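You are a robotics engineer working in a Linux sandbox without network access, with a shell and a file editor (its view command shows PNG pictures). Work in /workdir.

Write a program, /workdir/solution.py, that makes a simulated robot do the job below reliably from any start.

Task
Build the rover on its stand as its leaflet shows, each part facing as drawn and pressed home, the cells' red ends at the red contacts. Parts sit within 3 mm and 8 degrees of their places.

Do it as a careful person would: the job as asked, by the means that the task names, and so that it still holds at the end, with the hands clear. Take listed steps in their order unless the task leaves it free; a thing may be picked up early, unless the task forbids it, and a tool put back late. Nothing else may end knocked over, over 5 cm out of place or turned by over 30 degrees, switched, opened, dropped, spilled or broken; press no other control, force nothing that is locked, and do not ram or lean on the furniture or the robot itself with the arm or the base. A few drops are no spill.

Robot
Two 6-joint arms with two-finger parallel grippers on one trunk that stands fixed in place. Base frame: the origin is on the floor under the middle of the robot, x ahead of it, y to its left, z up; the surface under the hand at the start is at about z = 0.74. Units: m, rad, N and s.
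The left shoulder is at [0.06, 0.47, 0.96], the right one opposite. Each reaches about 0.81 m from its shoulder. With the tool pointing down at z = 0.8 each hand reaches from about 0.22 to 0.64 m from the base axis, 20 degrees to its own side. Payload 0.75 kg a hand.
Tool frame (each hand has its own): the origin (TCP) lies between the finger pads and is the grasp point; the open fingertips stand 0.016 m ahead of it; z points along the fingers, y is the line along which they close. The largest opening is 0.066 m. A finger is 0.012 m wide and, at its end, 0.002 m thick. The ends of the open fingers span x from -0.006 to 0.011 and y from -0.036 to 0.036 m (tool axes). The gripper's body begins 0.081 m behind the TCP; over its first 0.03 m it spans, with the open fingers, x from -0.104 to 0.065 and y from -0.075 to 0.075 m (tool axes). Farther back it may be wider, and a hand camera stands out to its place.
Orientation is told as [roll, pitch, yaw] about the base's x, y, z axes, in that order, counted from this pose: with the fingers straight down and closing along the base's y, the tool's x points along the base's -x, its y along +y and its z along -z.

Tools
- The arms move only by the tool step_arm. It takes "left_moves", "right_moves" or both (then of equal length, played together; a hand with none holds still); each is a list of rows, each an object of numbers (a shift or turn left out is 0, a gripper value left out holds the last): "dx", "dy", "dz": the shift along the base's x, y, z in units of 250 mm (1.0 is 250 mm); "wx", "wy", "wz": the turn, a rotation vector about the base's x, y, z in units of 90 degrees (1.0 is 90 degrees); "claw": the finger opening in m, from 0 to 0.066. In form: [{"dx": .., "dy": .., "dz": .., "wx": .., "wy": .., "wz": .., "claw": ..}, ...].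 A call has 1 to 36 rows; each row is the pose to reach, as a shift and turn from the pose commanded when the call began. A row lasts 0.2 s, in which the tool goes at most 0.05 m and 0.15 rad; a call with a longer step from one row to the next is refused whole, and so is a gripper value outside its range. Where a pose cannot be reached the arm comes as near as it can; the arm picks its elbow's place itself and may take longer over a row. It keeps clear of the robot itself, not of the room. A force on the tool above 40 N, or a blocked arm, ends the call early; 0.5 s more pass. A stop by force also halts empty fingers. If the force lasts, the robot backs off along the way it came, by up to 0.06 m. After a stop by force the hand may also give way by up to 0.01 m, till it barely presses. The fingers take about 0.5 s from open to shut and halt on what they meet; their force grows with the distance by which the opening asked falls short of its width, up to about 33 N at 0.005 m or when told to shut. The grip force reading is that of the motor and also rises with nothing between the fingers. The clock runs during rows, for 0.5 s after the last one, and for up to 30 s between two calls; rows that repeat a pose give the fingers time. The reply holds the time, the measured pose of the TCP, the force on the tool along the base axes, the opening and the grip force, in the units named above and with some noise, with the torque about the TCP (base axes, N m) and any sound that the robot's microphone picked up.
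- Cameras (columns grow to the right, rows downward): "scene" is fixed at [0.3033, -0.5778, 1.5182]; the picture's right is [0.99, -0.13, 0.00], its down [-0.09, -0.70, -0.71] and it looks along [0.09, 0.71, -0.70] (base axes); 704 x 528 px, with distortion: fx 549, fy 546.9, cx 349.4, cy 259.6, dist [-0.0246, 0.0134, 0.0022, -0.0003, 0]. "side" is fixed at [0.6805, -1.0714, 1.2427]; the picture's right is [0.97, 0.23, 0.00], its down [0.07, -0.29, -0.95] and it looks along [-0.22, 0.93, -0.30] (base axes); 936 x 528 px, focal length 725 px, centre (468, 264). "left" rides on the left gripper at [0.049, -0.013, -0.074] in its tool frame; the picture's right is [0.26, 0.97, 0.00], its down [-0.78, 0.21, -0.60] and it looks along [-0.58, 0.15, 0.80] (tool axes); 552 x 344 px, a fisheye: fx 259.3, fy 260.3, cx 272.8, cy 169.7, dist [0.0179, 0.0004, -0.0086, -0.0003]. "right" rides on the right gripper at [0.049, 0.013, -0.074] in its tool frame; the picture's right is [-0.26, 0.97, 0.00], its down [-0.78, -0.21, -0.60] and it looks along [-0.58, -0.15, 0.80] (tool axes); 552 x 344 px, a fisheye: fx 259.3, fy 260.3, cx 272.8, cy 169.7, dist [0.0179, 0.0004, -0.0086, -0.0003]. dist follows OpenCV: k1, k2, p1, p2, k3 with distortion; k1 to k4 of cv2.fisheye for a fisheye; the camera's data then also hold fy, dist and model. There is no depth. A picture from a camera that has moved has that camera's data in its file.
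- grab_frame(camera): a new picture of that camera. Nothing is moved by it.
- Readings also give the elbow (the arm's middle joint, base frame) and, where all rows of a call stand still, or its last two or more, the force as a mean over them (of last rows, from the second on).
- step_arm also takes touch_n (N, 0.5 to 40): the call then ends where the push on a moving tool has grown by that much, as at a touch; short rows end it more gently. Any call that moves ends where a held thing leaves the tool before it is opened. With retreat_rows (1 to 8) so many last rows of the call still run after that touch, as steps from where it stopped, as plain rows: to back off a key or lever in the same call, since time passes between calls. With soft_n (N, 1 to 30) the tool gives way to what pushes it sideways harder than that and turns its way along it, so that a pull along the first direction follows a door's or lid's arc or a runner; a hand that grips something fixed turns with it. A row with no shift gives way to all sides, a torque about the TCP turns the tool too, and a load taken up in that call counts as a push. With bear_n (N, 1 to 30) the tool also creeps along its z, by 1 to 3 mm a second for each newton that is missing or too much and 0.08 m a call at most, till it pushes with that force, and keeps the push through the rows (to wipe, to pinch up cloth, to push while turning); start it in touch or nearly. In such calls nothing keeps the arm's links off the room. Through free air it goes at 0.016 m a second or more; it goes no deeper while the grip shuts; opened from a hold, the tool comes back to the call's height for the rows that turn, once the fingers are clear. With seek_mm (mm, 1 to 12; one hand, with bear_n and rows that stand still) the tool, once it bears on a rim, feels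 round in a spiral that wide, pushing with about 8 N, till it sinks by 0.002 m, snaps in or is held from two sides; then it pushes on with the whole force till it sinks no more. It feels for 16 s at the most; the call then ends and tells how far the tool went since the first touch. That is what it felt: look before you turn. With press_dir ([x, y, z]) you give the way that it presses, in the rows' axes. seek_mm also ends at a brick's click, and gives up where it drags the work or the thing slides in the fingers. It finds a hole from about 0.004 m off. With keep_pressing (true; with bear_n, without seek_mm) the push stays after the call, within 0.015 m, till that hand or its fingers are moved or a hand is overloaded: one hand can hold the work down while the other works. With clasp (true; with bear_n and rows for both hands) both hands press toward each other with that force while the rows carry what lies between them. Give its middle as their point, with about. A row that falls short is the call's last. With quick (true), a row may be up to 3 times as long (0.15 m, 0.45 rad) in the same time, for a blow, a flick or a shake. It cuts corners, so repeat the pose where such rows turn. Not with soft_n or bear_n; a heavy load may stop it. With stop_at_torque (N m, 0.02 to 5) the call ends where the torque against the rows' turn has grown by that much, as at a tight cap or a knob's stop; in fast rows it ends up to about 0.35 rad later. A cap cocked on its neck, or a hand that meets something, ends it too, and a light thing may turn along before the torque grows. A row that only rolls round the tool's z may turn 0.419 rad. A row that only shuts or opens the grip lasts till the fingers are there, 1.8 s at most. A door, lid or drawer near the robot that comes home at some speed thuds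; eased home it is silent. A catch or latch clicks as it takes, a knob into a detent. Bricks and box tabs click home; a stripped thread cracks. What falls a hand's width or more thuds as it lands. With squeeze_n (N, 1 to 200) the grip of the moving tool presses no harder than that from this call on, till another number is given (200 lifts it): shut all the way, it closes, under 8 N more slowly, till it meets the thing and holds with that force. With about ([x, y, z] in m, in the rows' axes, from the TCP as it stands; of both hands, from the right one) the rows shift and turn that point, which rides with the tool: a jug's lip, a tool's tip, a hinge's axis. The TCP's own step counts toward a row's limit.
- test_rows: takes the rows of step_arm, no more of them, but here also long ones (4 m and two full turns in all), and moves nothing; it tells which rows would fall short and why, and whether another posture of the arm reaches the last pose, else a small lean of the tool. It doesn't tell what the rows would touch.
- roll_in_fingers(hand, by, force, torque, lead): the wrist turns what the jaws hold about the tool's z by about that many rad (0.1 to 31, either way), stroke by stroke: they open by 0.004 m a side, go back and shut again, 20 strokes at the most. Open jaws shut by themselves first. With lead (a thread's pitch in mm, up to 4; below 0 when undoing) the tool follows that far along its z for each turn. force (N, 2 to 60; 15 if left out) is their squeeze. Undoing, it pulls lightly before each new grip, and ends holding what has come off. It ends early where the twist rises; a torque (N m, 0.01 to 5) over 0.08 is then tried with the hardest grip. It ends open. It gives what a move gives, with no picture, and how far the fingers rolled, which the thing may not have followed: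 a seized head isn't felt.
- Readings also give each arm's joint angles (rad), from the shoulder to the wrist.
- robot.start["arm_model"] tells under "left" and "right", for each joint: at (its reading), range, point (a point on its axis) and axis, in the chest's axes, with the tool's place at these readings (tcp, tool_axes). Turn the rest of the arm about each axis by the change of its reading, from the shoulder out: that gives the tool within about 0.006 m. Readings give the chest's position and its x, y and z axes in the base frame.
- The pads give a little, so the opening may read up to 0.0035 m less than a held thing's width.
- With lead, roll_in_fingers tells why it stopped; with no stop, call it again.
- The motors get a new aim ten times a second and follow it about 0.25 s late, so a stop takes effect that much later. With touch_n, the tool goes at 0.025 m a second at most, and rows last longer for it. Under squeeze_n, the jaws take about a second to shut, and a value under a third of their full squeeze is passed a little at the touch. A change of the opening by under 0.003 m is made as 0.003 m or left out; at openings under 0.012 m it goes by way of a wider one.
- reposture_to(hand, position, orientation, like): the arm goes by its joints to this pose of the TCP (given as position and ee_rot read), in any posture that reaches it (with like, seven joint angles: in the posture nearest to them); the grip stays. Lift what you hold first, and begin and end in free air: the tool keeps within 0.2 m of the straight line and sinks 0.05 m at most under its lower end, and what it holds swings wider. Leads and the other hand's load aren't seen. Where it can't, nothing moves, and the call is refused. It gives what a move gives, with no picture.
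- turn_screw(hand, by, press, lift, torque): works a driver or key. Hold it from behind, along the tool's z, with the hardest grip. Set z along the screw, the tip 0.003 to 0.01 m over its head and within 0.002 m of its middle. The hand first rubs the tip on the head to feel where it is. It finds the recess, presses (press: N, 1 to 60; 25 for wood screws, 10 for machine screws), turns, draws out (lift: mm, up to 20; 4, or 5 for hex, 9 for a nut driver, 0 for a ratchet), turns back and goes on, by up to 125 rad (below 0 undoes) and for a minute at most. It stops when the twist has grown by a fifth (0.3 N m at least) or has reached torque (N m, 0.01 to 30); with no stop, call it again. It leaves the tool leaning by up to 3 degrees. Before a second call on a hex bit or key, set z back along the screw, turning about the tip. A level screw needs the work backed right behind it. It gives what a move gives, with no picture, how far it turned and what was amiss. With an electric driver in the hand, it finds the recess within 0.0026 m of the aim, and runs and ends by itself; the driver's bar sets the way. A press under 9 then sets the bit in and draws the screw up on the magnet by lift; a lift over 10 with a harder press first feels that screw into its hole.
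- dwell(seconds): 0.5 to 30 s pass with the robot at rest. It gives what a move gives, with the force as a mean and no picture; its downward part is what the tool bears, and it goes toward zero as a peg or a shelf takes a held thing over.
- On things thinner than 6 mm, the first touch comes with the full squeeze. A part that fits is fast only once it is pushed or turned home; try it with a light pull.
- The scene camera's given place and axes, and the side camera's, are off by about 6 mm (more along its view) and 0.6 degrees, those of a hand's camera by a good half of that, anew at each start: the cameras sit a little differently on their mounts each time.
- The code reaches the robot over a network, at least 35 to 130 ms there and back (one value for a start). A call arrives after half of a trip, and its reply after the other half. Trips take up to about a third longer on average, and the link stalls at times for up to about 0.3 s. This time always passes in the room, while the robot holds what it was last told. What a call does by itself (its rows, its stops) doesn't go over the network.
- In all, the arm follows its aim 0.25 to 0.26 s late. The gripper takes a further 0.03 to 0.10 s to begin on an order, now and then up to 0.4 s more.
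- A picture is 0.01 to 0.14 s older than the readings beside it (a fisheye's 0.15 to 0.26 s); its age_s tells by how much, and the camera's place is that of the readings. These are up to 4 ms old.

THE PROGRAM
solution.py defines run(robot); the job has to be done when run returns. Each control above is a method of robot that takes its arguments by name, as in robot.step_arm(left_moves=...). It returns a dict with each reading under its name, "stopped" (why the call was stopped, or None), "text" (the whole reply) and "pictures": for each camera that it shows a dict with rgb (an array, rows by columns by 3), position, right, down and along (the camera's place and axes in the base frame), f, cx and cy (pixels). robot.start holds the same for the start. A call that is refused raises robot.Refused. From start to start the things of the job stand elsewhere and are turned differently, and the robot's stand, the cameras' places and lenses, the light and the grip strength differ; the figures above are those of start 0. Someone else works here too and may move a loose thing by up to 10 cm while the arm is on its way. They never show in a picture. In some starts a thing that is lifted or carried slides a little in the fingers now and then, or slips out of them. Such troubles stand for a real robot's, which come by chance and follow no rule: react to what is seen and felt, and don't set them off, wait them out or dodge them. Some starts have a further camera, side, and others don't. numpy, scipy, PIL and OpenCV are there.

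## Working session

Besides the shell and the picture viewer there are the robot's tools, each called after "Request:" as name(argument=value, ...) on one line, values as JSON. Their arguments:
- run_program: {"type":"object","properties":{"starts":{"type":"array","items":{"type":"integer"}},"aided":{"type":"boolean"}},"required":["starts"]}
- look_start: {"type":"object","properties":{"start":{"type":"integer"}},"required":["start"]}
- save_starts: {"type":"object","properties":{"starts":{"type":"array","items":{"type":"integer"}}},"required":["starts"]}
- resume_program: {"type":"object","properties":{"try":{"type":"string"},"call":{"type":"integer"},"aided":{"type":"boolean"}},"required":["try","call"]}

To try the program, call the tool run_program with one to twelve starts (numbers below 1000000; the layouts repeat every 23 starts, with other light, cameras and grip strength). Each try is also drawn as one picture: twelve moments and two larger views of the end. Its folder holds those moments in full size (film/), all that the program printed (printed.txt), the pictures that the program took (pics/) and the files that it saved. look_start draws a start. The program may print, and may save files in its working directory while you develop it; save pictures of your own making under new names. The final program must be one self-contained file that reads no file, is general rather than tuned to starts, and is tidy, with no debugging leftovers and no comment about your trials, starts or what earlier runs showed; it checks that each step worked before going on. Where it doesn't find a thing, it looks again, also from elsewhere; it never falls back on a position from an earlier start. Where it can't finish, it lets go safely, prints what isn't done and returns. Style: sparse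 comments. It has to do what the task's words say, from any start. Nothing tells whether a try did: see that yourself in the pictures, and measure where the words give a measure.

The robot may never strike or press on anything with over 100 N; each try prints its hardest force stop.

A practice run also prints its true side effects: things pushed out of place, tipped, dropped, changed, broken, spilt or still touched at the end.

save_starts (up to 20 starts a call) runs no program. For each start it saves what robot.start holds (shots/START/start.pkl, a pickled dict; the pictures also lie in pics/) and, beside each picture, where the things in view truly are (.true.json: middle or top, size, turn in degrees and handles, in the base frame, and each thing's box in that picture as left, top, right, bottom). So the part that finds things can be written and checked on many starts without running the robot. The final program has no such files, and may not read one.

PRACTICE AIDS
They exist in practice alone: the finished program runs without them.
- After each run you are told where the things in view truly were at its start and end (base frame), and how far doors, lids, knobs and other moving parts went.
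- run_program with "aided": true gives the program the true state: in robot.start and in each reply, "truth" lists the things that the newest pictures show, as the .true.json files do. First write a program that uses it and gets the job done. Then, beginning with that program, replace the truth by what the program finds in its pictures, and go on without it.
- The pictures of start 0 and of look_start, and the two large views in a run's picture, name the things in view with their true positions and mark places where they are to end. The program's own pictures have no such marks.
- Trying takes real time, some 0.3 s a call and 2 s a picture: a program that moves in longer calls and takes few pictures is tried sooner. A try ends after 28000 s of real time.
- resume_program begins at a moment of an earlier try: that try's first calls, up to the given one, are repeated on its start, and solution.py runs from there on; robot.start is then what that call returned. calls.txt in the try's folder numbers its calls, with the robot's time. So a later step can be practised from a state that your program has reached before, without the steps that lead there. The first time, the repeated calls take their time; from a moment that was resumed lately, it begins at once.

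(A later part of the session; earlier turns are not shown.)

```bash
cd /workdir; grep -v identify runs/011_start13/dbg.txt | cut -c1-260 | head -150
```

```text
  89 c44 p19 examine cell [1.5 1.  0.9] [np.float64(0.892921769125302)] (np.float64(0.7988748728382093), np.float64(0.029494045028361063))
  89 c44 p19 pick cell left total 1.7 value 0.2 sweeps 0 (0, 0) 18.0 [-0.3 -0.  -1. ] [ 0.9  0.  12.5]
 100 c53 p20 closed cell miss 3.4 [-1.6  3. ] gap 16.9 of 18.0 33.3
 102 c55 p21 grip cell 1.52 gap 16.9 [ 0.2  0.5 -0.6  0.3 -0.3 -0.3]
 102 c55 p21 next cell left [('insert', 0.5)]
 106 c57 p22 grip cell 1.45 gap 16.9 [-0.  -0.2  0.1  0.5  0.4  0.7]
 107 c59 p23 grip cell 1.36 gap 16.9 [ 0.1  0.2 -0.3  0.5 -0.1 -0.6]
 114 c65 p23 hover cell [-0.1 -1.2 16.5  0.2 -0.3  0.1] F [ 3.  -3.1 -0.7] None left joints allow a turn about the tool's z of: [5.585, -0.524]
 116 c66 p23 in cell [ 1.   0.4  1.5 -0.1 -0.   0.1] F [-2.2  0.9  5.5] None left joints allow a turn about the tool's z of: [5.585, -0.524]
 119 c67 p23 bear10 cell [ 1.1  0.2 -1.6 -0.4 -0.1  0.2] F [-7.   6.2 12. ] None left joints allow a turn about the tool's z of: [5.585, -0.524] | heard: snap
 121 c68 p23 bear25 cell [ 1.7 -0.2 -2.3 -0.6 -0.5  0.1] F [-16.1  14.2  26.3] None left joints allow a turn about the tool's z of: [5.585, -0.524]
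 121 c69 p24 grip cell 1.25 gap 16.9 [ 0.4 -0.3 -1.8  0.1  1.  -0.4]
 121 c69 p24 seen cell [ 1.1 -0.4 -0.3 -1.7 -0.7  0.2] F [-16.1  14.2  26.3] None left joints allow a turn about the tool's z of: [5.585, -0.524]
 125 c72 p25 after cell 1.37 [-0.3  0.9  0.7 -1.8 -3.5  0.6]
 131 c76 p27 examine cell [1.4 1.3 0.8] [np.float64(0.7951584575465667)] (np.float64(0.9250702907043701), np.float64(0.09777166155809018))
 131 c76 p27 pick cell left total 4.5 value 0.2 sweeps 0 (0, 12) 18.0 [-0.3  0.  -1. ] [ 0.9 -0.  12.5]
 150 c87 p28 closed cell miss 0.8 [0.7 0.4] gap 16.9 of 18.0 33.3
 151 c89 p29 grip cell 1.47 gap 16.9 [-0.6 -0.1 -2.1 -1.1  5.3 -1.4]
 151 c89 p29 next cell left [('insert', 0.3)]
 155 c91 p30 grip cell 1.18 gap 16.9 [-1.1  0.4  2.  -0.4 -2.5  1.1]
 157 c93 p31 grip cell 1.30 gap 16.9 [-0.6  0.1  1.2 -0.5 -1.7 -0.4]
 164 c99 p31 hover cell [-1.4  0.5 18.6 -0.1  0.1 -0.1] F [-0.7  1.4 -1. ] None left joints allow a turn about the tool's z of: [2.443, -3.491]
 166 c100 p31 in cell [ 1.7 -2.5  8.6 -0.8 -0.4 -0.1] F [ 0.5 -1.   0.1] None left joints allow a turn about the tool's z of: [2.443, -3.491]
 169 c101 p31 bear10 cell [ 2.8 -4.1 -1.7 -1.  -0.8 -0. ] F [-4.1  2.5 11.1] None left joints allow a turn about the tool's z of: [2.443, -3.491]
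 171 c102 p31 bear25 cell [ 4.2 -5.4 -5.7 -1.3 -1.5 -0.2] F [-10.9  12.   26.9] None left joints allow a turn about the tool's z of: [2.443, -3.491] | heard: snap
 171 c103 p32 grip cell 1.13 gap 16.9 [ 3.  -0.1 -5.5 -0.4  5.4 -0.4]
 171 c103 p32 seen cell [ 1.9 -0.9 -0.4  3.7 -1.9  1.4] F [-10.9  12.   26.9] None left joints allow a turn about the tool's z of: [2.443, -3.491] | heard: snap
 174 c106 p33 after cell 1.12 [-1.   1.   0.7  2.8 -2.2  1.6]
 177 c109 p34   ~ None left hand out of reach, approached as far as the arm can: row 16 (row 16: the arm would meet the robot's body; short by 0.001 m and 0.087 rad) | left joints allow a turn about the tool's z of: [0.0, -0.349]
 189 c112 p35 examine fuse [1.8 1.7 1.7] [np.float64(1.1922994817724606)] (np.float64(1.585339848686098), np.float64(0.035290948189676825))
 189 c112 p35 pick fuse right total 12.1 value 8.4 sweeps 1 (0, 0) 20.0 [-1.   0.3  0. ] [ 3.5 -0.9 10. ]
 209 c124 p36 closed fuse miss 3.8 [ 1.8 -3.4] gap 18.5 of 20.0 33.0
 210 c126 p37 grip fuse 1.58 gap 18.2 [-0.2 -0.6 -1.2 -1.2 -0.2 -0.3]
 210 c126 p37 next fuse right [('insert', inf), ('hand_over', 9.7)]
 216 c128 p37   ~ None right hand out of reach, approached as far as the arm can: row 17 (row 17: the arm would meet the robot's body; short by 0.006 m and 0.105 rad) | right joints allow a turn about the tool's z of: [3.665, 0.0]
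 220 c128 p37 !! the arm was stopped on its way
 220 c128 p37 next fuse right [('insert', inf), ('hand_over', 9.6)]
 228 c131 p38 grip fuse 1.67 gap 18.2 [-0.2 -0.1  0.4  0.7  0.8  0.4]
 245 c143 p39 closed fuse miss 4.4 [3.9 2.1] gap 17.7 of 19.0 33.2
 251 c147 p40 grip fuse 1.79 gap 17.7 [ 0.1  0.   0.4  0.1 -3.   0.1]
 251 c147 p40 next fuse left [('insert', 1.3)]
 255 c149 p41 grip fuse 1.66 gap 17.7 [-0.5  0.4  1.9 -0.2 -2.2 -0. ]
 257 c151 p42 grip fuse 1.74 gap 17.7 [-0.3  0.   0.5  0.1  0.7 -0.2]
 264 c157 p42 hover fuse [ 0.1 -0.7  9.  -0.2  0.   0. ] F [-0.1  0.3  0.1] None left joints allow a turn about the tool's z of: [4.363, -1.745]
 265 c158 p42 in fuse [ 1.4 -0.5  5.4 -0.1 -0.3  0.2] F [-2.8  2.7  5.1] None left joints allow a turn about the tool's z of: [4.363, -1.571]
 268 c159 p42 bear10 fuse [ 2.7 -1.8  5.4 -0.2 -0.8 -0.1] F [-5.7  5.  11. ] None left joints allow a turn about the tool's z of: [4.363, -1.571]
 271 c160 p42 bear25 fuse [ 4.6 -3.4  5.2  0.  -1.9 -0.6] F [-18.1  19.1  25.4] None left joints allow a turn about the tool's z of: [4.363, -1.571]
 271 c161 p43 grip fuse 0.98 gap 17.9 [-0.   0.1  0.  -0.1 -0.6 -0. ]
 271 c161 p43 seen fuse [ 5.  -3.1  4.9 -0.1 -2.4 -0.4] F [-18.1  19.1  25.4] None left joints allow a turn about the tool's z of: [4.363, -1.571]
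 275 c164 p44 after fuse 0.36 [ 0.4  0.1  2.2  0.2  0.3 -0. ]
 286 c169 p46 examine lamp [1.  0.7 0.7] [np.float64(0.6915249857039382)] (np.float64(0.7723847490088371), np.float64(0.01878788700332577))
 286 c169 p46 pick lamp right total 0.9 value 0.5 sweeps 0 (0, 0) 14.0 [-0.3 -0.4 -0.9] [ 0.  0. 17.]
 301 c178 p47 closed lamp miss 0.6 [-0.1  0.6] gap 12.5 of 14.0 33.1
 302 c180 p48 grip lamp 0.92 gap 12.5 [-0.4 -0.2 -0.7 -0.5  0.5  0.2]
 302 c180 p48 next lamp right [('insert', 0.5)]
 307 c182 p49 grip lamp 0.88 gap 12.5 [ 0.1 -0.  -0.2 -0.2  0.  -0. ]
 308 c184 p50 grip lamp 0.79 gap 12.5 [ 0.2 -0.  -0.5  0.9 -0.3 -0.4]
 314 c189 p50 hover lamp [-0.3  0.2  9.5  0.1 -0.1  0.2] F [-2.4 -1.6  0.3] None right joints allow a turn about the tool's z of: [4.363, -1.571]
 315 c190 p50 in lamp [ 0.1 -0.1  1.3  0.1 -0.2 -0. ] F [-0.1  0.1  0.9] None right joints allow a turn about the tool's z of: [4.363, -1.571]
 318 c191 p50 bear10 lamp [ 1.1  1.8  0.3  0.7 -0.2 -0.3] F [-3.4 -5.1 10.4] None right joints allow a turn about the tool's z of: [4.363, -1.571]
 321 c192 p50 bear25 lamp [ 1.6  2.1 -0.4  1.2  0.2 -0.5] F [-11.5 -17.   26.7] None right joints allow a turn about the tool's z of: [4.363, -1.571] | heard: snap
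 321 c193 p51 grip lamp 0.84 gap 12.5 [-0.3  0.1  0.3 -0.3 -0.4  0.3]
 321 c193 p51 seen lamp [ 0.7  2.2 -0.4  1.4  0.7 -0.6] F [-11.5 -17.   26.7] None right joints allow a turn about the tool's z of: [4.363, -1.571] | heard: snap
 323 c196 p52 after lamp 0.94 [-0.1 -0.2  0.1  1.1  0.4 -0.1]
 331 c200 p54 examine lamp [1.  0.7 0.6] [np.float64(0.717607989314723)] (np.float64(0.7001167232647416), np.float64(0.03547641914551786))
 331 c200 p54 pick lamp right total 0.5 value 0.2 sweeps 0 (0, 0) 14.0 [-0.  -0.3 -1. ] [ 0.  0. 17.]
 343 c209 p55 closed lamp miss 0.6 [0.6 0.1] gap 12.5 of 14.0 33.6
 345 c211 p56 grip lamp 0.77 gap 12.5 [-0.7 -0.2  0.2  0.2  0.2  0.1]
 345 c211 p56 next lamp right [('insert', 0.3)]
 356 c215 p57 grip lamp 0.69 gap 12.5 [ 0.  -0.  -0.1 -0.2  0.6 -0. ]
 358 c217 p58 grip lamp 0.66 gap 12.5 [ 0.1  0.1 -0.4  0.  -0.4  0.1]
 364 c223 p58 hover lamp [ 0.3  1.  14.3  0.3 -0.3 -0.1] F [-2.5 -3.3 -0.6] None right joints allow a turn about the tool's z of: [0.175, -5.76]
 367 c224 p58 in lamp [-0.3 -0.7  1.4  0.   0.3  0. ] F [-2.4 -4.7  0.2] None right joints allow a turn about the tool's z of: [0.175, -5.76]
 369 c225 p58 bear10 lamp [ 1.   1.7 -1.1  0.7 -0.   0.1] F [-4.8 -7.2 12.1] None right joints allow a turn about the tool's z of: [0.175, -5.76]
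 372 c226 p58 bear25 lamp [ 1.6  4.1 -3.9  1.4 -0.4  0.1] F [-12.4 -17.6  28.6] None right joints allow a turn about the tool's z of: [0.175, -5.76] | heard: snap
 372 c227 p59 grip lamp 0.54 gap 12.5 [-2.2 -0.2 -0.1  0.4 -5.9  0.1]
 372 c227 p59 seen lamp [ 0.1  0.1 -4.6 -3.9  1.6  0. ] F [-12.4 -17.6  28.6] None right joints allow a turn about the tool's z of: [0.175, -5.76] | heard: snap
 375 c230 p60 after lamp 0.75 [-1.  -0.8 -0.8  0.2  0.6  0. ]
 385 c235 p62 examine computer [2.3 0.8 0.8] [np.float64(0.8439341922238488)] (np.float64(1.808041041721586), np.float64(0.07719443209732967))
 385 c235 p62 pick computer left total 2.4 value 1.5 sweeps 0 (0, 0) 9.2 [ 0. -0. -1.] [-27.    0.    6.8]
 398 c243 p63 closed computer miss 0.6 [-0.6 -0.2] gap 8.3 of 9.2 33.3
 399 c245 p64 grip computer 1.75 gap 8.3 [-1.5  0.   0.1  0.1  0.3  0. ]
 399 c245 p64 next computer left [('insert', 1.8)]
 404 c247 p65 grip computer 1.54 gap 8.3 [ 0.  -0.  -0.1 -0.3 -0.4 -0. ]
 406 c249 p66 grip computer 1.58 gap 8.3 [-0.  -0.   0.   0.1 -0.   0. ]
 411 c253 p66 hover computer [-0.1 -0.   7.7  0.   0.1  0.1] F [-4.   5.1 -1.5] None left joints allow a turn about the tool's z of: [5.411, -0.524]
 413 c254 p66 in computer [ 0.4 -0.5  1.7  0.   0.1 -0.2] F [ 0.6 -0.3  1. ] None left joints allow a turn about the tool's z of: [5.411, -0.524]
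 415 c255 p66 bear10 computer [ 0.5 -0.3 -0.8 -0.  -0.  -0.2] F [-3.6  4.2  9.8] None left joints allow a turn about the tool's z of: [5.411, -0.524] | heard: snap
 418 c256 p66 bear25 computer [ 1.1 -0.5 -0.8 -0.4 -0.3 -0.1] F [-10.8  12.6  25.4] None left joints allow a turn about the tool's z of: [5.411, -0.524]
 418 c257 p67 grip computer 1.38 gap 8.6 [-0.1  0.  -0.1 -0.4 -0.7 -0.3]
 418 c257 p67 seen computer [ 0.7 -0.1 -0.7  0.4  0.1  0.2] F [-10.8  12.6  25.4] None left joints allow a turn about the tool's z of: [5.411, -0.524]
 421 c260 p68 after computer 1.79 [-0.3  0.4 -0.4  0.3  0.2 -0.1]
 427 c264 p70 examine heat sink [2.1 1.5 1.3] [np.float64(1.4688525537858979)] (np.float64(1.1562426919272903), np.float64(0.17202494263646836))
 427 c264 p70 pick heat sink left total 0.5 value 0.2 sweeps 0 (0, 0) 20.0 [-0.  -0.3 -1. ] [ 0.  0. 13.]
 439 c273 p71 closed heat sink miss 0.4 [0.4 0.2] gap 18.7 of 20.0 33.0
 441 c275 p72 grip heat sink 1.87 gap 18.7 [ 0.3  0.1 -0.3  0.3 -0.2  0.1]
 441 c275 p72 next heat sink left [('insert', 0.2)]
 452 c279 p73 grip heat sink 1.60 gap 18.7 [-0.1 -0.   0.1 -0.2  0.8 -0.1]
 454 c281 p74 grip heat sink 1.37 gap 18.7 [ 0.3 -0.1 -0.3 -0.   0.7  0.2]
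 460 c287 p74 hover heat sink [ 0.3 -0.5  9.  -0.1 -0.2  0. ] F [-1.5  1.7 -1.9] None left joints allow a turn about the tool's z of: [0.873, -5.236]
 462 c288 p74 in heat sink [ 0.7 -1.7  5.1 -0.7 -0.5  0.1] F [ 2.2 -2.1  1.1] None left joints allow a turn about the tool's z of: [0.873, -5.236]
 465 c289 p74 bear10 heat sink [ 2.  -2.   2.9 -0.9 -0.8  0.2] F [-1.8  0.3  9.3] None left joints allow a turn about the tool's z of: [0.873, -5.236]
 467 c290 p74 bear25 heat sink [ 2.6 -2.4  2.5 -1.5 -1.2  0.5] F [-13.1  13.3  26.2] None left joints allow a turn about the tool's z of: [0.873, -5.061]
 467 c291 p75 grip heat sink 1.26 gap 19.0 [-0.3 -0.  -0.1  0.4 -1.7  0. ]
 467 c291 p75 seen heat sink [ 1.8 -2.2  2.5 -1.1  0.6  0.5] F [-13.1  13.3  26.2] None left joints allow a turn about the tool's z of: [0.873, -5.061]
 471 c294 p76 after heat sink 1.14 [ 0.1 -0.7  0.6 -0.2  0.3  0.7]
 482 c299 p78 examine motor board [1.7 1.2 0.8] [np.float64(0.5114597667847588)] (np.float64(3.4467197263008593), np.float64(0.0911931698610265))
 482 c299 p78 pick motor board right total 11.9 value 10.7 sweeps 1 (0, 0) 40.0 [-1.   0.  -0.3] [4.5 0.  8.3]
 495 c305 p79 closed motor board miss 0.5 [ 0.3 -0. ] gap 38.7 of 40.0 32.8
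 497 c307 p80 grip motor board 1.02 gap 38.7 [-1.  -0.1 -0.6  0.6 -0.5 -0.9]
 497 c307 p80 next motor board right [('insert', inf), ('hand_over', 11.1)]
 501 c309 p81 grip motor board 1.53 gap 38.7 [ 0.2  0.1 -0.6  0.1 -0.6 -0. ]
 517 c320 p82 closed motor board miss 2.8 [2.7 0.8] gap 38.7 of 38.6 33.3
 523 c324 p83 grip motor board 1.36 gap 38.7 [ 1.9  0.  -1.1  0.1 -0.  -0. ]
 523 c324 p83 next motor board left [('insert', 2.0)]
 526 c326 p84 grip motor board 1.23 gap 38.7 [ 0.1 -0.1 -0.4 -0.4 -0.5 -0.2]
 527 c328 p85 grip motor board 1.03 gap 38.7 [ 0.1 -0.  -0.   0.2  0.2  0.1]
 532 c332 p85 hover motor board [ 0.3  0.   9.9  0.4 -0.2  0.2] F [-1.5  3.7  0.4] None left joints allow a turn about the tool's z of: [4.712, -1.222]
 534 c333 p85 in motor board [ 2.  -1.4  7.7 -0.2 -1.   0.3] F [-4.5  3.   7.3] None left joints allow a turn about the tool's z of: [4.712, -1.222]
 537 c334 p85 bear10 motor board [ 1.3 -2.3  6.6 -0.3 -1.2  0.1] F [-6.5  5.1 11.2] None left joints allow a turn about the tool's z of: [4.712, -1.222]
 539 c335 p85 bear25 motor board [ 1.  -2.5 -1.9 -1.2 -1.8  1.2] F [-15.   15.9  22.8] None left joints allow a turn about the tool's z of: [4.712, -1.222]
 539 c336 p86 grip motor board 0.71 gap 39.0 [ 0.1 -0.7  0.5  1.6  3.9 -1.9]
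 539 c336 p86 seen motor board [ 0.3 -3.  -2.  -3.6  2.1  1.4] F [-15.   15.9  22.8] None left joints allow a turn about the tool's z of: [4.712, -1.222]
 539 c337 p86   ~ None left hand out of reach, approached as far as the arm can: row 1 (row 1: the arm can't take that pose from this posture; short by 0.0 m and 0.052 rad) | left joints allow a turn about the tool's z of: [4.887, -1.222]
 543 c339 p87 after motor board -0.38 [ 0.2  2.5  1.5 -0.8  0.  -1.2]
 550 c343 p88   ~ None right hand out of reach, approached as far as the arm can: row 14 (row 14: the arm would meet the robot's body; short by 0.009 m and 0.105 rad) | right joints allow a turn about the tool's z of: [4.189, -1.745]
 555 c345 p89 examine scanner [0.9 0.5] [np.float64(0.4728884311926138)] (np.float64(1.8834353149878986), np.float64(0.07841596815232485))
 555 c345 p89 pick scanner right total 1.5 value 0.9 sweeps 0 (0, 0) 42.0 [ 0.4 -0.6 -0.7] [-0.  0. 31.]
 571 c356 p90 closed scanner miss 0.9 [-0.5  0.7] gap 40.3 of 42.0 33.4
 573 c358 p91 grip scanner 0.93 gap 40.3 [-0.2 -0.1 -0.1 -0.1  0.   0.1]
 573 c358 p91 next scanner right [('insert', 1.0)]
 580 c361 p92 grip scanner 0.76 gap 40.3 [-0.   0.2  0.1  0.  -0.2  0.5]
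 582 c363 p93 grip scanner 0.65 gap 40.3 [ 0.1 -0.   0.   0.2  0.3  0.1]
 588 c369 p93 hover scanner [-0.3  0.1  9.8  0.3  0.1  0.4] F [ 3.5  4.4 -2. ] None right joints allow a turn about the tool's z of: [2.269, -3.665]
 590 c370 p93 in scanner [ 0.8  0.1  7.6  0.3 -0.5 -0.1] F [-1.6 -1.3  1. ] None right joints allow a turn about the tool's z of: [2.269, -3.665]
 592 c371 p93 bear10 scanner [ 3.3  1.9  0.8  0.6 -1.4 -0.1] F [-7.6 -8.5 10.6] None right joints allow a turn about the tool's z of: [2.269, -3.84]
 595 c372 p93 bear25 scanner [13.8  5.1 -2.7  2.7 -3.2 -0.8] F [-13.1 -15.7  24.7] None right joints allow a turn about the tool's z of: [2.094, -3.84] | heard: snap
 595 c373 p94 grip scanner -0.32 gap 40.3 [-1.  -0.1 -0.2 -0.2  2.4  0.2]
 595 c373 p94 !! the scanner has slipped out
 615 c383 p99 examine scanner [0.8 0.6 0.6] [np.float64(0.4884651196033354)] (np.float64(2.0332220256910536), np.float64(0.06372986439546956))
 615 c383 p99 pick scanner left total 0.6 value 0.4 sweeps 0 (0, 0) 42.0 [-0.2  0.4 -0.9] [ 0.  0. 27.]
 634 c395 p100 closed scanner miss 0.7 [-0.6 -0.3] gap 40.0 of 42.0 33.1
 635 c397 p101 grip scanner 0.74 gap 39.8 [-1.  -0.   1.   0.5 -6.5 -0.4]
 635 c397 p101 next scanner left [('insert', 0.4)]
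 637 c399 p102 grip scanner 0.72 gap 40.3 [-0.3  2.1  3.9 -9.  -9.7  3.5]
 637 c400 p102   ~ stopped in row 11 (left hand): the held thing left the tool; the commanded pose is now the measured one left joints allow a turn about the tool's z of: [2.793, -3.142] | stopped in row 11 (left hand): the held thing left the tool; the comman
 641 c401 p103 grip scanner -0.49 gap 0.0 [-0.9 -0.1 -0.9 -1.5  1.8  0.6]
 641 c401 p103 !! the scanner has slipped out
 696 c431 p117 examine scanner [0.3 0.3 0.3] [np.float64(0.28991833869873207)] (np.float64(21.748854266583663), np.float64(0.6953782351448882))
 702 c434 p118 examine scanner [0.2 0.2 0.1] [np.float64(0.15801246845309558)] (np.float64(11.760004842172897), np.float64(0.6047286944648781))
```

View /workdir/runs/011_start13/film.png

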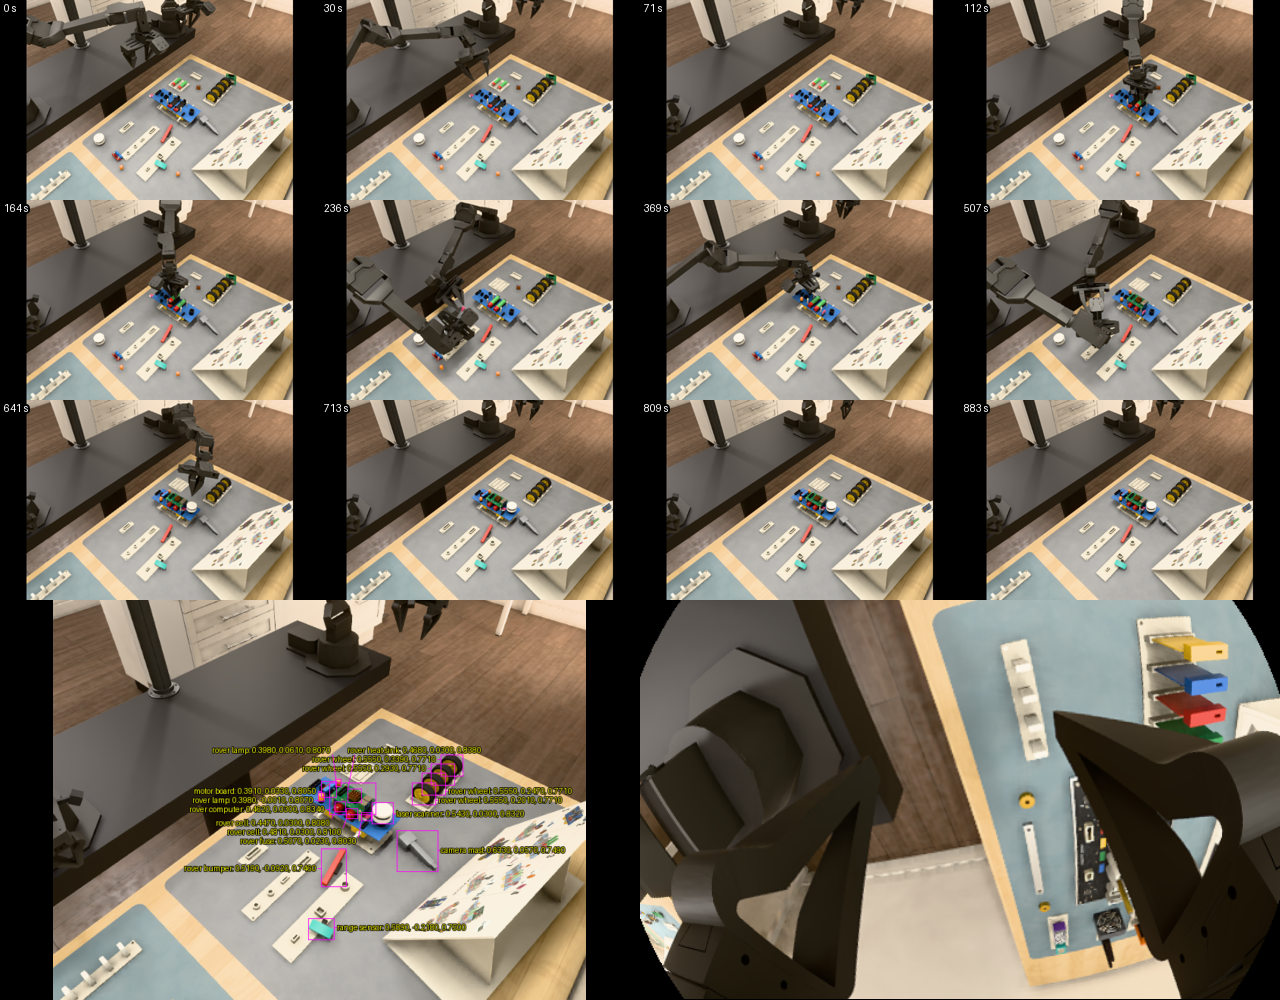

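```bash
cd /workdir; grep -v "identify\|examine\| grip \|next" runs/011_start0/dbg.txt | sed 's/None [a-z]* joints allow a turn about the tool.s z of: \[[-0-9., ]*\]//' | cut -c1-170 | head -110
```

```text
  95 c44 p19 pick cell left total 1.6 value 0.0 sweeps 0 (0, 0) 18.0 [ 0. -0. -1.] [ 0.   0.  12.6]
 112 c54 p20 closed cell miss 1.3 [0.9 0.9] gap 17.0 of 18.0 33.1
 126 c66 p23 hover cell [ 1.9 -0.2 18.   0.1 -0.3  0.1] F [-2.8  2.6 -0.9] 
 128 c67 p23 in cell [ 1.7 -1.1  3.9 -0.3 -0.4  0.2] F [-3.7  3.4  5. ] 
 131 c68 p23 bear10 cell [ 1.2 -1.1 -1.1 -0.3 -0.3  0.3] F [-5.1  3.5 10.9]  | heard: snap
 134 c69 p23 bear25 cell [ 1.9 -2.6 -5.  -0.6 -0.5  0.3] F [-12.5  10.1  26.5] 
 134 c70 p24 seen cell [ 1.2 -0.9 -1.1  3.6 -0.   0.1] F [-12.5  10.1  26.5] 
 138 c73 p25 after cell 1.27 [-0.7  0.9  0.5  2.2  0.4  0.1]
 145 c77 p27 pick cell left total 1.7 value 0.0 sweeps 0 (0, 0) 18.0 [ 0.  0. -1.] [-0.  -0.  12.6]
 163 c89 p28 closed cell miss 1.0 [-0.  1.] gap 17.0 of 18.0 33.0
 172 c96 p31 hover cell [ 0.3 -0.1 17.4 -0.  -0.2 -0.2] F [-3.7  2.5 -0.8] 
 174 c97 p31 in cell [ 1.9  0.2  4.8 -0.3 -0.  -0.2] F [-1.3  2.9  5.4] 
 176 c98 p31 bear10 cell [ 1.5  0.  -1.4 -0.4 -0.  -0.1] F [-5.1  4.  13. ]  | heard: snap
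 179 c99 p31 bear25 cell [ 1.3 -1.9 -6.4 -0.8 -0.3 -0.2] F [-12.3   9.8  25.8] 
 179 c100 p32 seen cell [ 1.1 -0.3 -0.5 -1.3 -0.3 -0.1] F [-12.3   9.8  25.8] 
 183 c103 p33 after cell 1.27 [ 0.3  0.5  0.4 -1.6 -0.9 -0.3]
 198 c110 p36 !! the fuse isn't where it was seen
 217 c120 p41 pick fuse right total 11.7 value 9.5 sweeps 1 (0, 0) 19.0 [-1.   0.   0.3] [ 3.5  0.  12.6]
 232 c131 p42 closed fuse miss 2.2 [-0.6 -2.1] gap 17.7 of 19.0 33.1
 244 c139 p45   ~ None left hand out of reach, approached as far as the arm can: row 2 (row 2: the arm would meet the robot's body; short by 0.009 m and 0.017 rad) | left
 248 c141 p45 !! the fingers can't get round the fuse
 272 c156 p47 closed fuse miss 0.6 [0.3 0.5] gap 4.3 of 5.0 32.8
 293 c171 p50 hover fuse [-2.  -2.   8.6 -0.2  0.1 -0.1] F [ 1.8 -1.2 -0.7] 
 295 c172 p50 in fuse [ 0.  -0.6  6.  -0.3 -0.2 -0.4] F [-1.6  1.2  1.4] 
 298 c173 p50 bear10 fuse [ 2.  -2.7  2.9 -0.9 -0.6 -0.1] F [-5.3  2.5 11.3] 
 300 c174 p50 bear25 fuse [ 2.7 -4.6 -3.6 -1.5 -0.9  0.1] F [-13.   10.4  28.1]  | heard: snap
 300 c175 p51 seen fuse [ 1.9 -4.3 -3.8 -1.6 -0.7  0.2] F [-13.   10.4  28.1]  | heard: snap
 303 c178 p52 after fuse 0.54 [-0.4  0.2  0.9  0.8 -0.7 -0.1]
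 303 c179 p52   ~ stopped in row 3 (left hand): the force on the tool passed its limit at 40 N (the readings are from after the stop); the commanded pose is now the measu
 305 c180 p52   ~ stopped in row 3 (left hand): the force on the tool passed its limit at 50 N (the readings are from after the stop); the commanded pose is now the measu
 310 c183 p53   ~ None left hand out of reach, approached as far as the arm can: row 5 (row 5: the arm would meet the robot's body; short by 0.002 m and 0.052 rad) | left
 312 c184 p53   ~ None left hand out of reach, approached as far as the arm can: row 2 (row 2: the arm would meet the robot's body; short by 0.002 m and 0.122 rad) | left
 318 c186 p53   ~ None left hand out of reach, approached as far as the arm can: row 2 (row 2: the arm would meet the robot's body; short by 0.006 m and 0.07 rad) | left 
 326 c189 p54 pick lamp left total 0.3 value 0.1 sweeps 0 (0, 0) 14.0 [-0.  0. -1.] [ 0.   0.  15.2]
 344 c200 p55 closed lamp miss 0.2 [0.1 0.2] gap 12.5 of 14.0 32.9
 357 c212 p58 hover lamp [-0.2  0.5 10.  -0.1  0.1 -0.2] F [ 2.3 -2.4 -1.9]  | stops so far: 2, the hardest at 50 N
 358 c213 p58 in lamp [ 2.5 -1.2  6.6 -0.5 -0.6  0.4] F [0.5 0.  1. ]  | stops so far: 2, the hardest at 50 N
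 361 c214 p58 bear10 lamp [ 1.8 -3.4 -1.4 -0.8 -1.   0.1] F [-2.2  0.2  8.6]  | stops so far: 2, the hardest at 50 N
 364 c215 p58 bear25 lamp [ 2.8 -4.7 -2.1 -1.2 -1.4 -0.2] F [-4.3  4.8 22.9]  | stops so far: 2, the hardest at 50 N
 364 c216 p59 seen lamp [ 2.6 -4.5 -2.  -0.9 -0.2 -0.1] F [-4.3  4.8 22.9]  | stops so far: 2, the hardest at 50 N
 367 c219 p60 after lamp 0.44 [ 0.6 -4.3 -0.7 -0.3 -1.   0. ]
 379 c224 p62 pick lamp right total 1.7 value 1.1 sweeps 0 (0, 0) 14.0 [-0.  -0.7 -0.7] [-0.  0. 17.]
 394 c234 p63 closed lamp miss 1.1 [-0.6  0.9] gap 12.5 of 14.0 33.0
 417 c248 p66 hover lamp [-0.8  0.7  9.   0.2  0.4 -0.2] F [-3.4 -4.8  2.7]  | stops so far: 2, the hardest at 50 N
 419 c249 p66 in lamp [-1.6  1.9  1.7  0.2 -0.4  0.4] F [-3.9 -4.8  3.7]  | stops so far: 2, the hardest at 50 N
 422 c250 p66 bear10 lamp [-1.7  3.4  0.3  0.4 -0.7  0.8] F [ -7.2 -10.3   9.5]  | stops so far: 2, the hardest at 50 N
 424 c251 p66 bear25 lamp [-0.1 12.9 -2.3  2.4 -3.   2.2] F [-12.9 -16.9  24.1]  | stops so far: 2, the hardest at 50 N
 424 c252 p67 seen lamp [-0.2 13.3 -2.3  3.2 -2.9  2.2] F [-12.9 -16.9  24.1]  | stops so far: 2, the hardest at 50 N
 427 c255 p68 after lamp -0.55 [ 2.7 -1.  -0.6  1.1 -2.3  0.1]
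 438 c260 p70 pick computer left total 1.8 value 1.1 sweeps 0 (0, 0) 9.2 [ 0. -0. -1.] [-27.    0.    6.8]
 457 c272 p71 closed computer miss 1.6 [-0.9  1.4] gap 8.8 of 9.2 32.6
 472 c284 p74 hover computer [-0.5  0.1  6.3 -0.   0.1  0.1] F [-2.3  1.5  3.3]  | stops so far: 2, the hardest at 50 N
 473 c285 p74 in computer [ 0.1 -0.6  1.4 -0.3 -0.   0.4] F [-1.6  0.4  5.8]  | stops so far: 2, the hardest at 50 N
 476 c286 p74 bear10 computer [ 1.  -1.6 -4.1 -0.4 -0.1  0.4] F [-1.5  1.6 12.4]  | stops so far: 2, the hardest at 50 N
 478 c287 p74 bear25 computer [ 1.9 -2.  -4.5 -0.8 -0.3  0.5] F [-6.8  5.9 24.5]  | stops so far: 2, the hardest at 50 N
 478 c288 p75 seen computer [  2.   -5.4  -1.6 -12.3  -3.1  -4.8] F [-6.8  5.9 24.5]  | stops so far: 2, the hardest at 50 N
 482 c291 p76 after computer 0.67 [-1.   0.5 -0.5  0.8 -7.5 -4.5]
 487 c295 p78 pick heat sink left total 1.0 value 0.5 sweeps 0 (0, 0) 20.0 [-0.  -0.5 -0.9] [ 0.  0. 13.]
 499 c303 p79 closed heat sink miss 1.7 [0.2 1.7] gap 18.7 of 20.0 33.6
 518 c316 p82 hover heat sink [ 1.3 -1.4 10.4 -0.3 -0.3 -0.2] F [-0.7 -1.1 23.5]  | stops so far: 2, the hardest at 50 N
 520 c317 p82 in heat sink [ 1.6 -1.8  9.6 -0.6 -0.4 -0.2] F [-4.7  4.9 32. ]  | stops so far: 2, the hardest at 50 N
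 523 c318 p82 bear10 heat sink [-10.3   0.4   6.    1.3   2.2  -0.8] F [ 1.  -3.1 11.2]  | stops so far: 2, the hardest at 50 N
 525 c319 p82 bear25 heat sink [-9.1 -1.3  4.7  0.6  2.3  0. ] F [-7.1  5.5 26.8]  | stops so far: 2, the hardest at 50 N
 525 c320 p83 seen heat sink [-9.1  1.9  7.5 15.6  2.   0.3] F [-7.1  5.5 26.8]  | stops so far: 2, the hardest at 50 N
 528 c323 p84 after heat sink 0.22 [ 0.1  1.1 -2.1 -1.2 -4.2  2.9]
 534 c327 p86 pick motor board right total 8.1 value 7.4 sweeps 1 (0, 0) 40.0 [-0.7  0.   0.7] [4.5 0.  8.3]
 550 c335 p87 closed motor board miss 0.4 [-0.4  0. ] gap 38.7 of 40.0 32.4
 570 c348 p90 closed motor board miss 0.6 [-0.1  0.6] gap 8.3 of 8.6 33.3
 599 c365 p93 hover motor board [-0.4  0.9  8.6  0.1 -0.1 -0. ] F [ 2.8 -2.2 -0.9]  | stops so far: 2, the hardest at 50 N
 600 c366 p93 in motor board [ 1.1  0.   4.2 -0.2 -0.6 -0. ] F [ 0.8 -0.4  0.7]  | stops so far: 2, the hardest at 50 N
 603 c367 p93 bear10 motor board [ 1.2 -0.9 -6.9 -0.5 -0.7  0.1] F [-3.6  1.8 10.9]  | stops so far: 2, the hardest at 50 N
 606 c368 p93 bear25 motor board [ 2.3 -1.5 -7.9 -0.8 -1.4  0.3] F [-8.9  7.3 26.2]  | stops so far: 2, the hardest at 50 N
 606 c369 p94 seen motor board [ 2.7 -1.8 -7.8 -1.5 -3.9  0.3] F [-8.9  7.3 26.2]  | stops so far: 2, the hardest at 50 N
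 609 c372 p95 after motor board -0.12 [-0.8 -0.8 -0.7  1.1 -0.6  7.7]
 616 c376 p97 pick scanner left total 0.2 value 0.1 sweeps 0 (0, 0) 42.0 [-0.  -0.3 -1. ] [ 0.  0. 23.]
 625 c383 p98 closed scanner miss 0.4 [-0.3 -0.2] gap 39.5 of 42.0 32.5
 639 c394 p101 hover scanner [-0.1  0.  13.7  0.   0.3 -0. ] F [-3.9  2.  -0.7]  | stops so far: 2, the hardest at 50 N
 641 c395 p101 in scanner [ 3.7 -1.5 10.3 -0.2 -0.7 -0.2] F [-4.4  3.5 14.8]  | stops so far: 2, the hardest at 50 N
 644 c396 p101 bear10 scanner [ 3.5 -1.4 10.3 -0.2 -0.7 -0.2] F [-1.   1.8  9.5]  | stops so far: 2, the hardest at 50 N
 646 c397 p101 bear25 scanner [11.8 -6.   8.1 -1.6 -3.  -0.2] F [-5.8  4.5 21.7]  | stops so far: 2, the hardest at 50 N
 646 c398 p102 seen scanner [15.3 -8.6  6.7 -1.1 -0.2 -0.4] F [-5.8  4.5 21.7]  | stops so far: 2, the hardest at 50 N
 649 c401 p103 after scanner -0.65 [-2.1 -1.1  2.  -0.8  2.2 -0.2]
 656 c405 p105 pick bumper right total 1.0 value 0.6 sweeps 0 (0, 0) 12.0 [ 0.   0.5 -0.9] [ 0.  0. 17.]
 678 c417 p106 closed bumper miss 1.4 [0.9 0.9] gap 10.7 of 12.0 32.8
 698 c430 p109 hover bumper [ 0.1  0.9 13.5  0.4 -0.2  0.2] F [-0.3  0.4 -0.7]  | stops so far: 2, the hardest at 50 N
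 700 c431 p109 in bumper [ 1.9  2.1  8.7  0.7 -0.4 -0.6] F [-1.4 -1.9  0.3]  | stops so far: 2, the hardest at 50 N
 703 c432 p109 bear10 bumper [ 3.4  5.5  6.2  1.8 -0.5 -0.5] F [-2.6 -6.4 11.9]  | stops so far: 2, the hardest at 50 N
 705 c433 p109 bear25 bumper [-11.6  11.6 -39.2   2.1   0.3   1. ] F [-12.6 -19.9  23. ]  | stops so far: 2, the hardest at 50 N
 705 c434 p110 seen bumper [-11.5  10.2 -38.3  -2.9   0.5   0.2] F [-12.6 -19.9  23. ]  | stops so far: 2, the hardest at 50 N
 705 c435 p110   ~ stopped in row 1 (right hand): the force on the tool passed its limit at 43 N (the readings are from after the stop); the commanded pose is now the mea
 708 c437 p111 after bumper -0.45 [-0.5 -0.7 -0.4 -0.7 -0.7 -0.1]
 714 c441 p113 pick range sensor right total 8.2 value 6.8 sweeps 1 (0, 0) 10.0 [-1.   0.   0.3] [2.3 0.  4.8]
 727 c449 p114 closed range sensor miss 4.2 [2.4 3.5] gap 9.0 of 10.0 32.9
 751 c463 p117 !! the fingers can't get round the range sensor
 765 c469 p118   ~ None left hand out of reach, approached as far as the arm can: row 9 (row 9: the arm would meet the robot's body; short by 0.025 m and 0.035 rad) | lef
 767 c469 p118 !! the arm was stopped on its way
 793 c483 p120 closed range sensor miss 0.4 [-0.2  0.3] gap 43.7 of 45.0 33.1
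 812 c497 p123 hover range sensor [ 1.  -0.6 12.8  0.1 -0.1  0.5] F [-1.9  2.8  0.7]  | stops so far: 3, the hardest at 50 N
 814 c498 p123 in range sensor [ 1.  -1.3  0.8 -0.1 -0.2  0.1] F [-0.5 -0.3  1.6]  | stops so far: 3, the hardest at 50 N
 816 c499 p123 bear10 range sensor [ 1.8 -1.6 -5.7  0.2 -0.7 -0.2] F [0.  0.1 8.8]  | stops so far: 3, the hardest at 50 N
 819 c500 p123 bear25 range sensor [  6.8  -2.4 -10.9  -0.4  -1.7  -0.2] F [-11.5  10.   26.9]  | stops so far: 3, the hardest at 50 N
 819 c501 p124 seen range sensor [  6.3  -2.2 -10.1   0.2   3.6  -1.1] F [-11.5  10.   26.9]  | stops so far: 3, the hardest at 50 N
 822 c504 p125 after range sensor -0.61 [-0.6  0.4  1.4  0.2  1.  -1.4]
 835 c510 p128 pick mast right total 6.7 value 6.6 sweeps 1 (0, 0) 13.2 [-1.  0.  0.] [ 0.  0. 43.]
 854 c519 p129 closed mast miss 0.8 [ 0.8 -0.1] gap 13.0 of 13.2 33.2
 874 c533 p133 pick mast left total 1.1 value 0.4 sweeps 0 (0, 0) 34.0 [-0.3  0.  -1. ] [-2.  0. 88.]
 878 c535 p133   ~ None left hand out of reach, approached as far as the arm can: row 15 (row 15: the arm would meet the robot's body; short by 0.01 m and 0.035 rad) | le
 882 c535 p133 !! the arm was stopped on its way
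 882 c536 p133   ~ None left hand out of reach, approached as far as the arm can: row 1 (row 1: the arm would meet the robot's body; short by 0.019 m and 0.052 rad) | lef
 882 c537 p133   ~ None left hand out of reach, approached as far as the arm can: row 2 (row 2: the arm would meet the robot's body; short by 0.013 m and 0.105 rad) | lef
```

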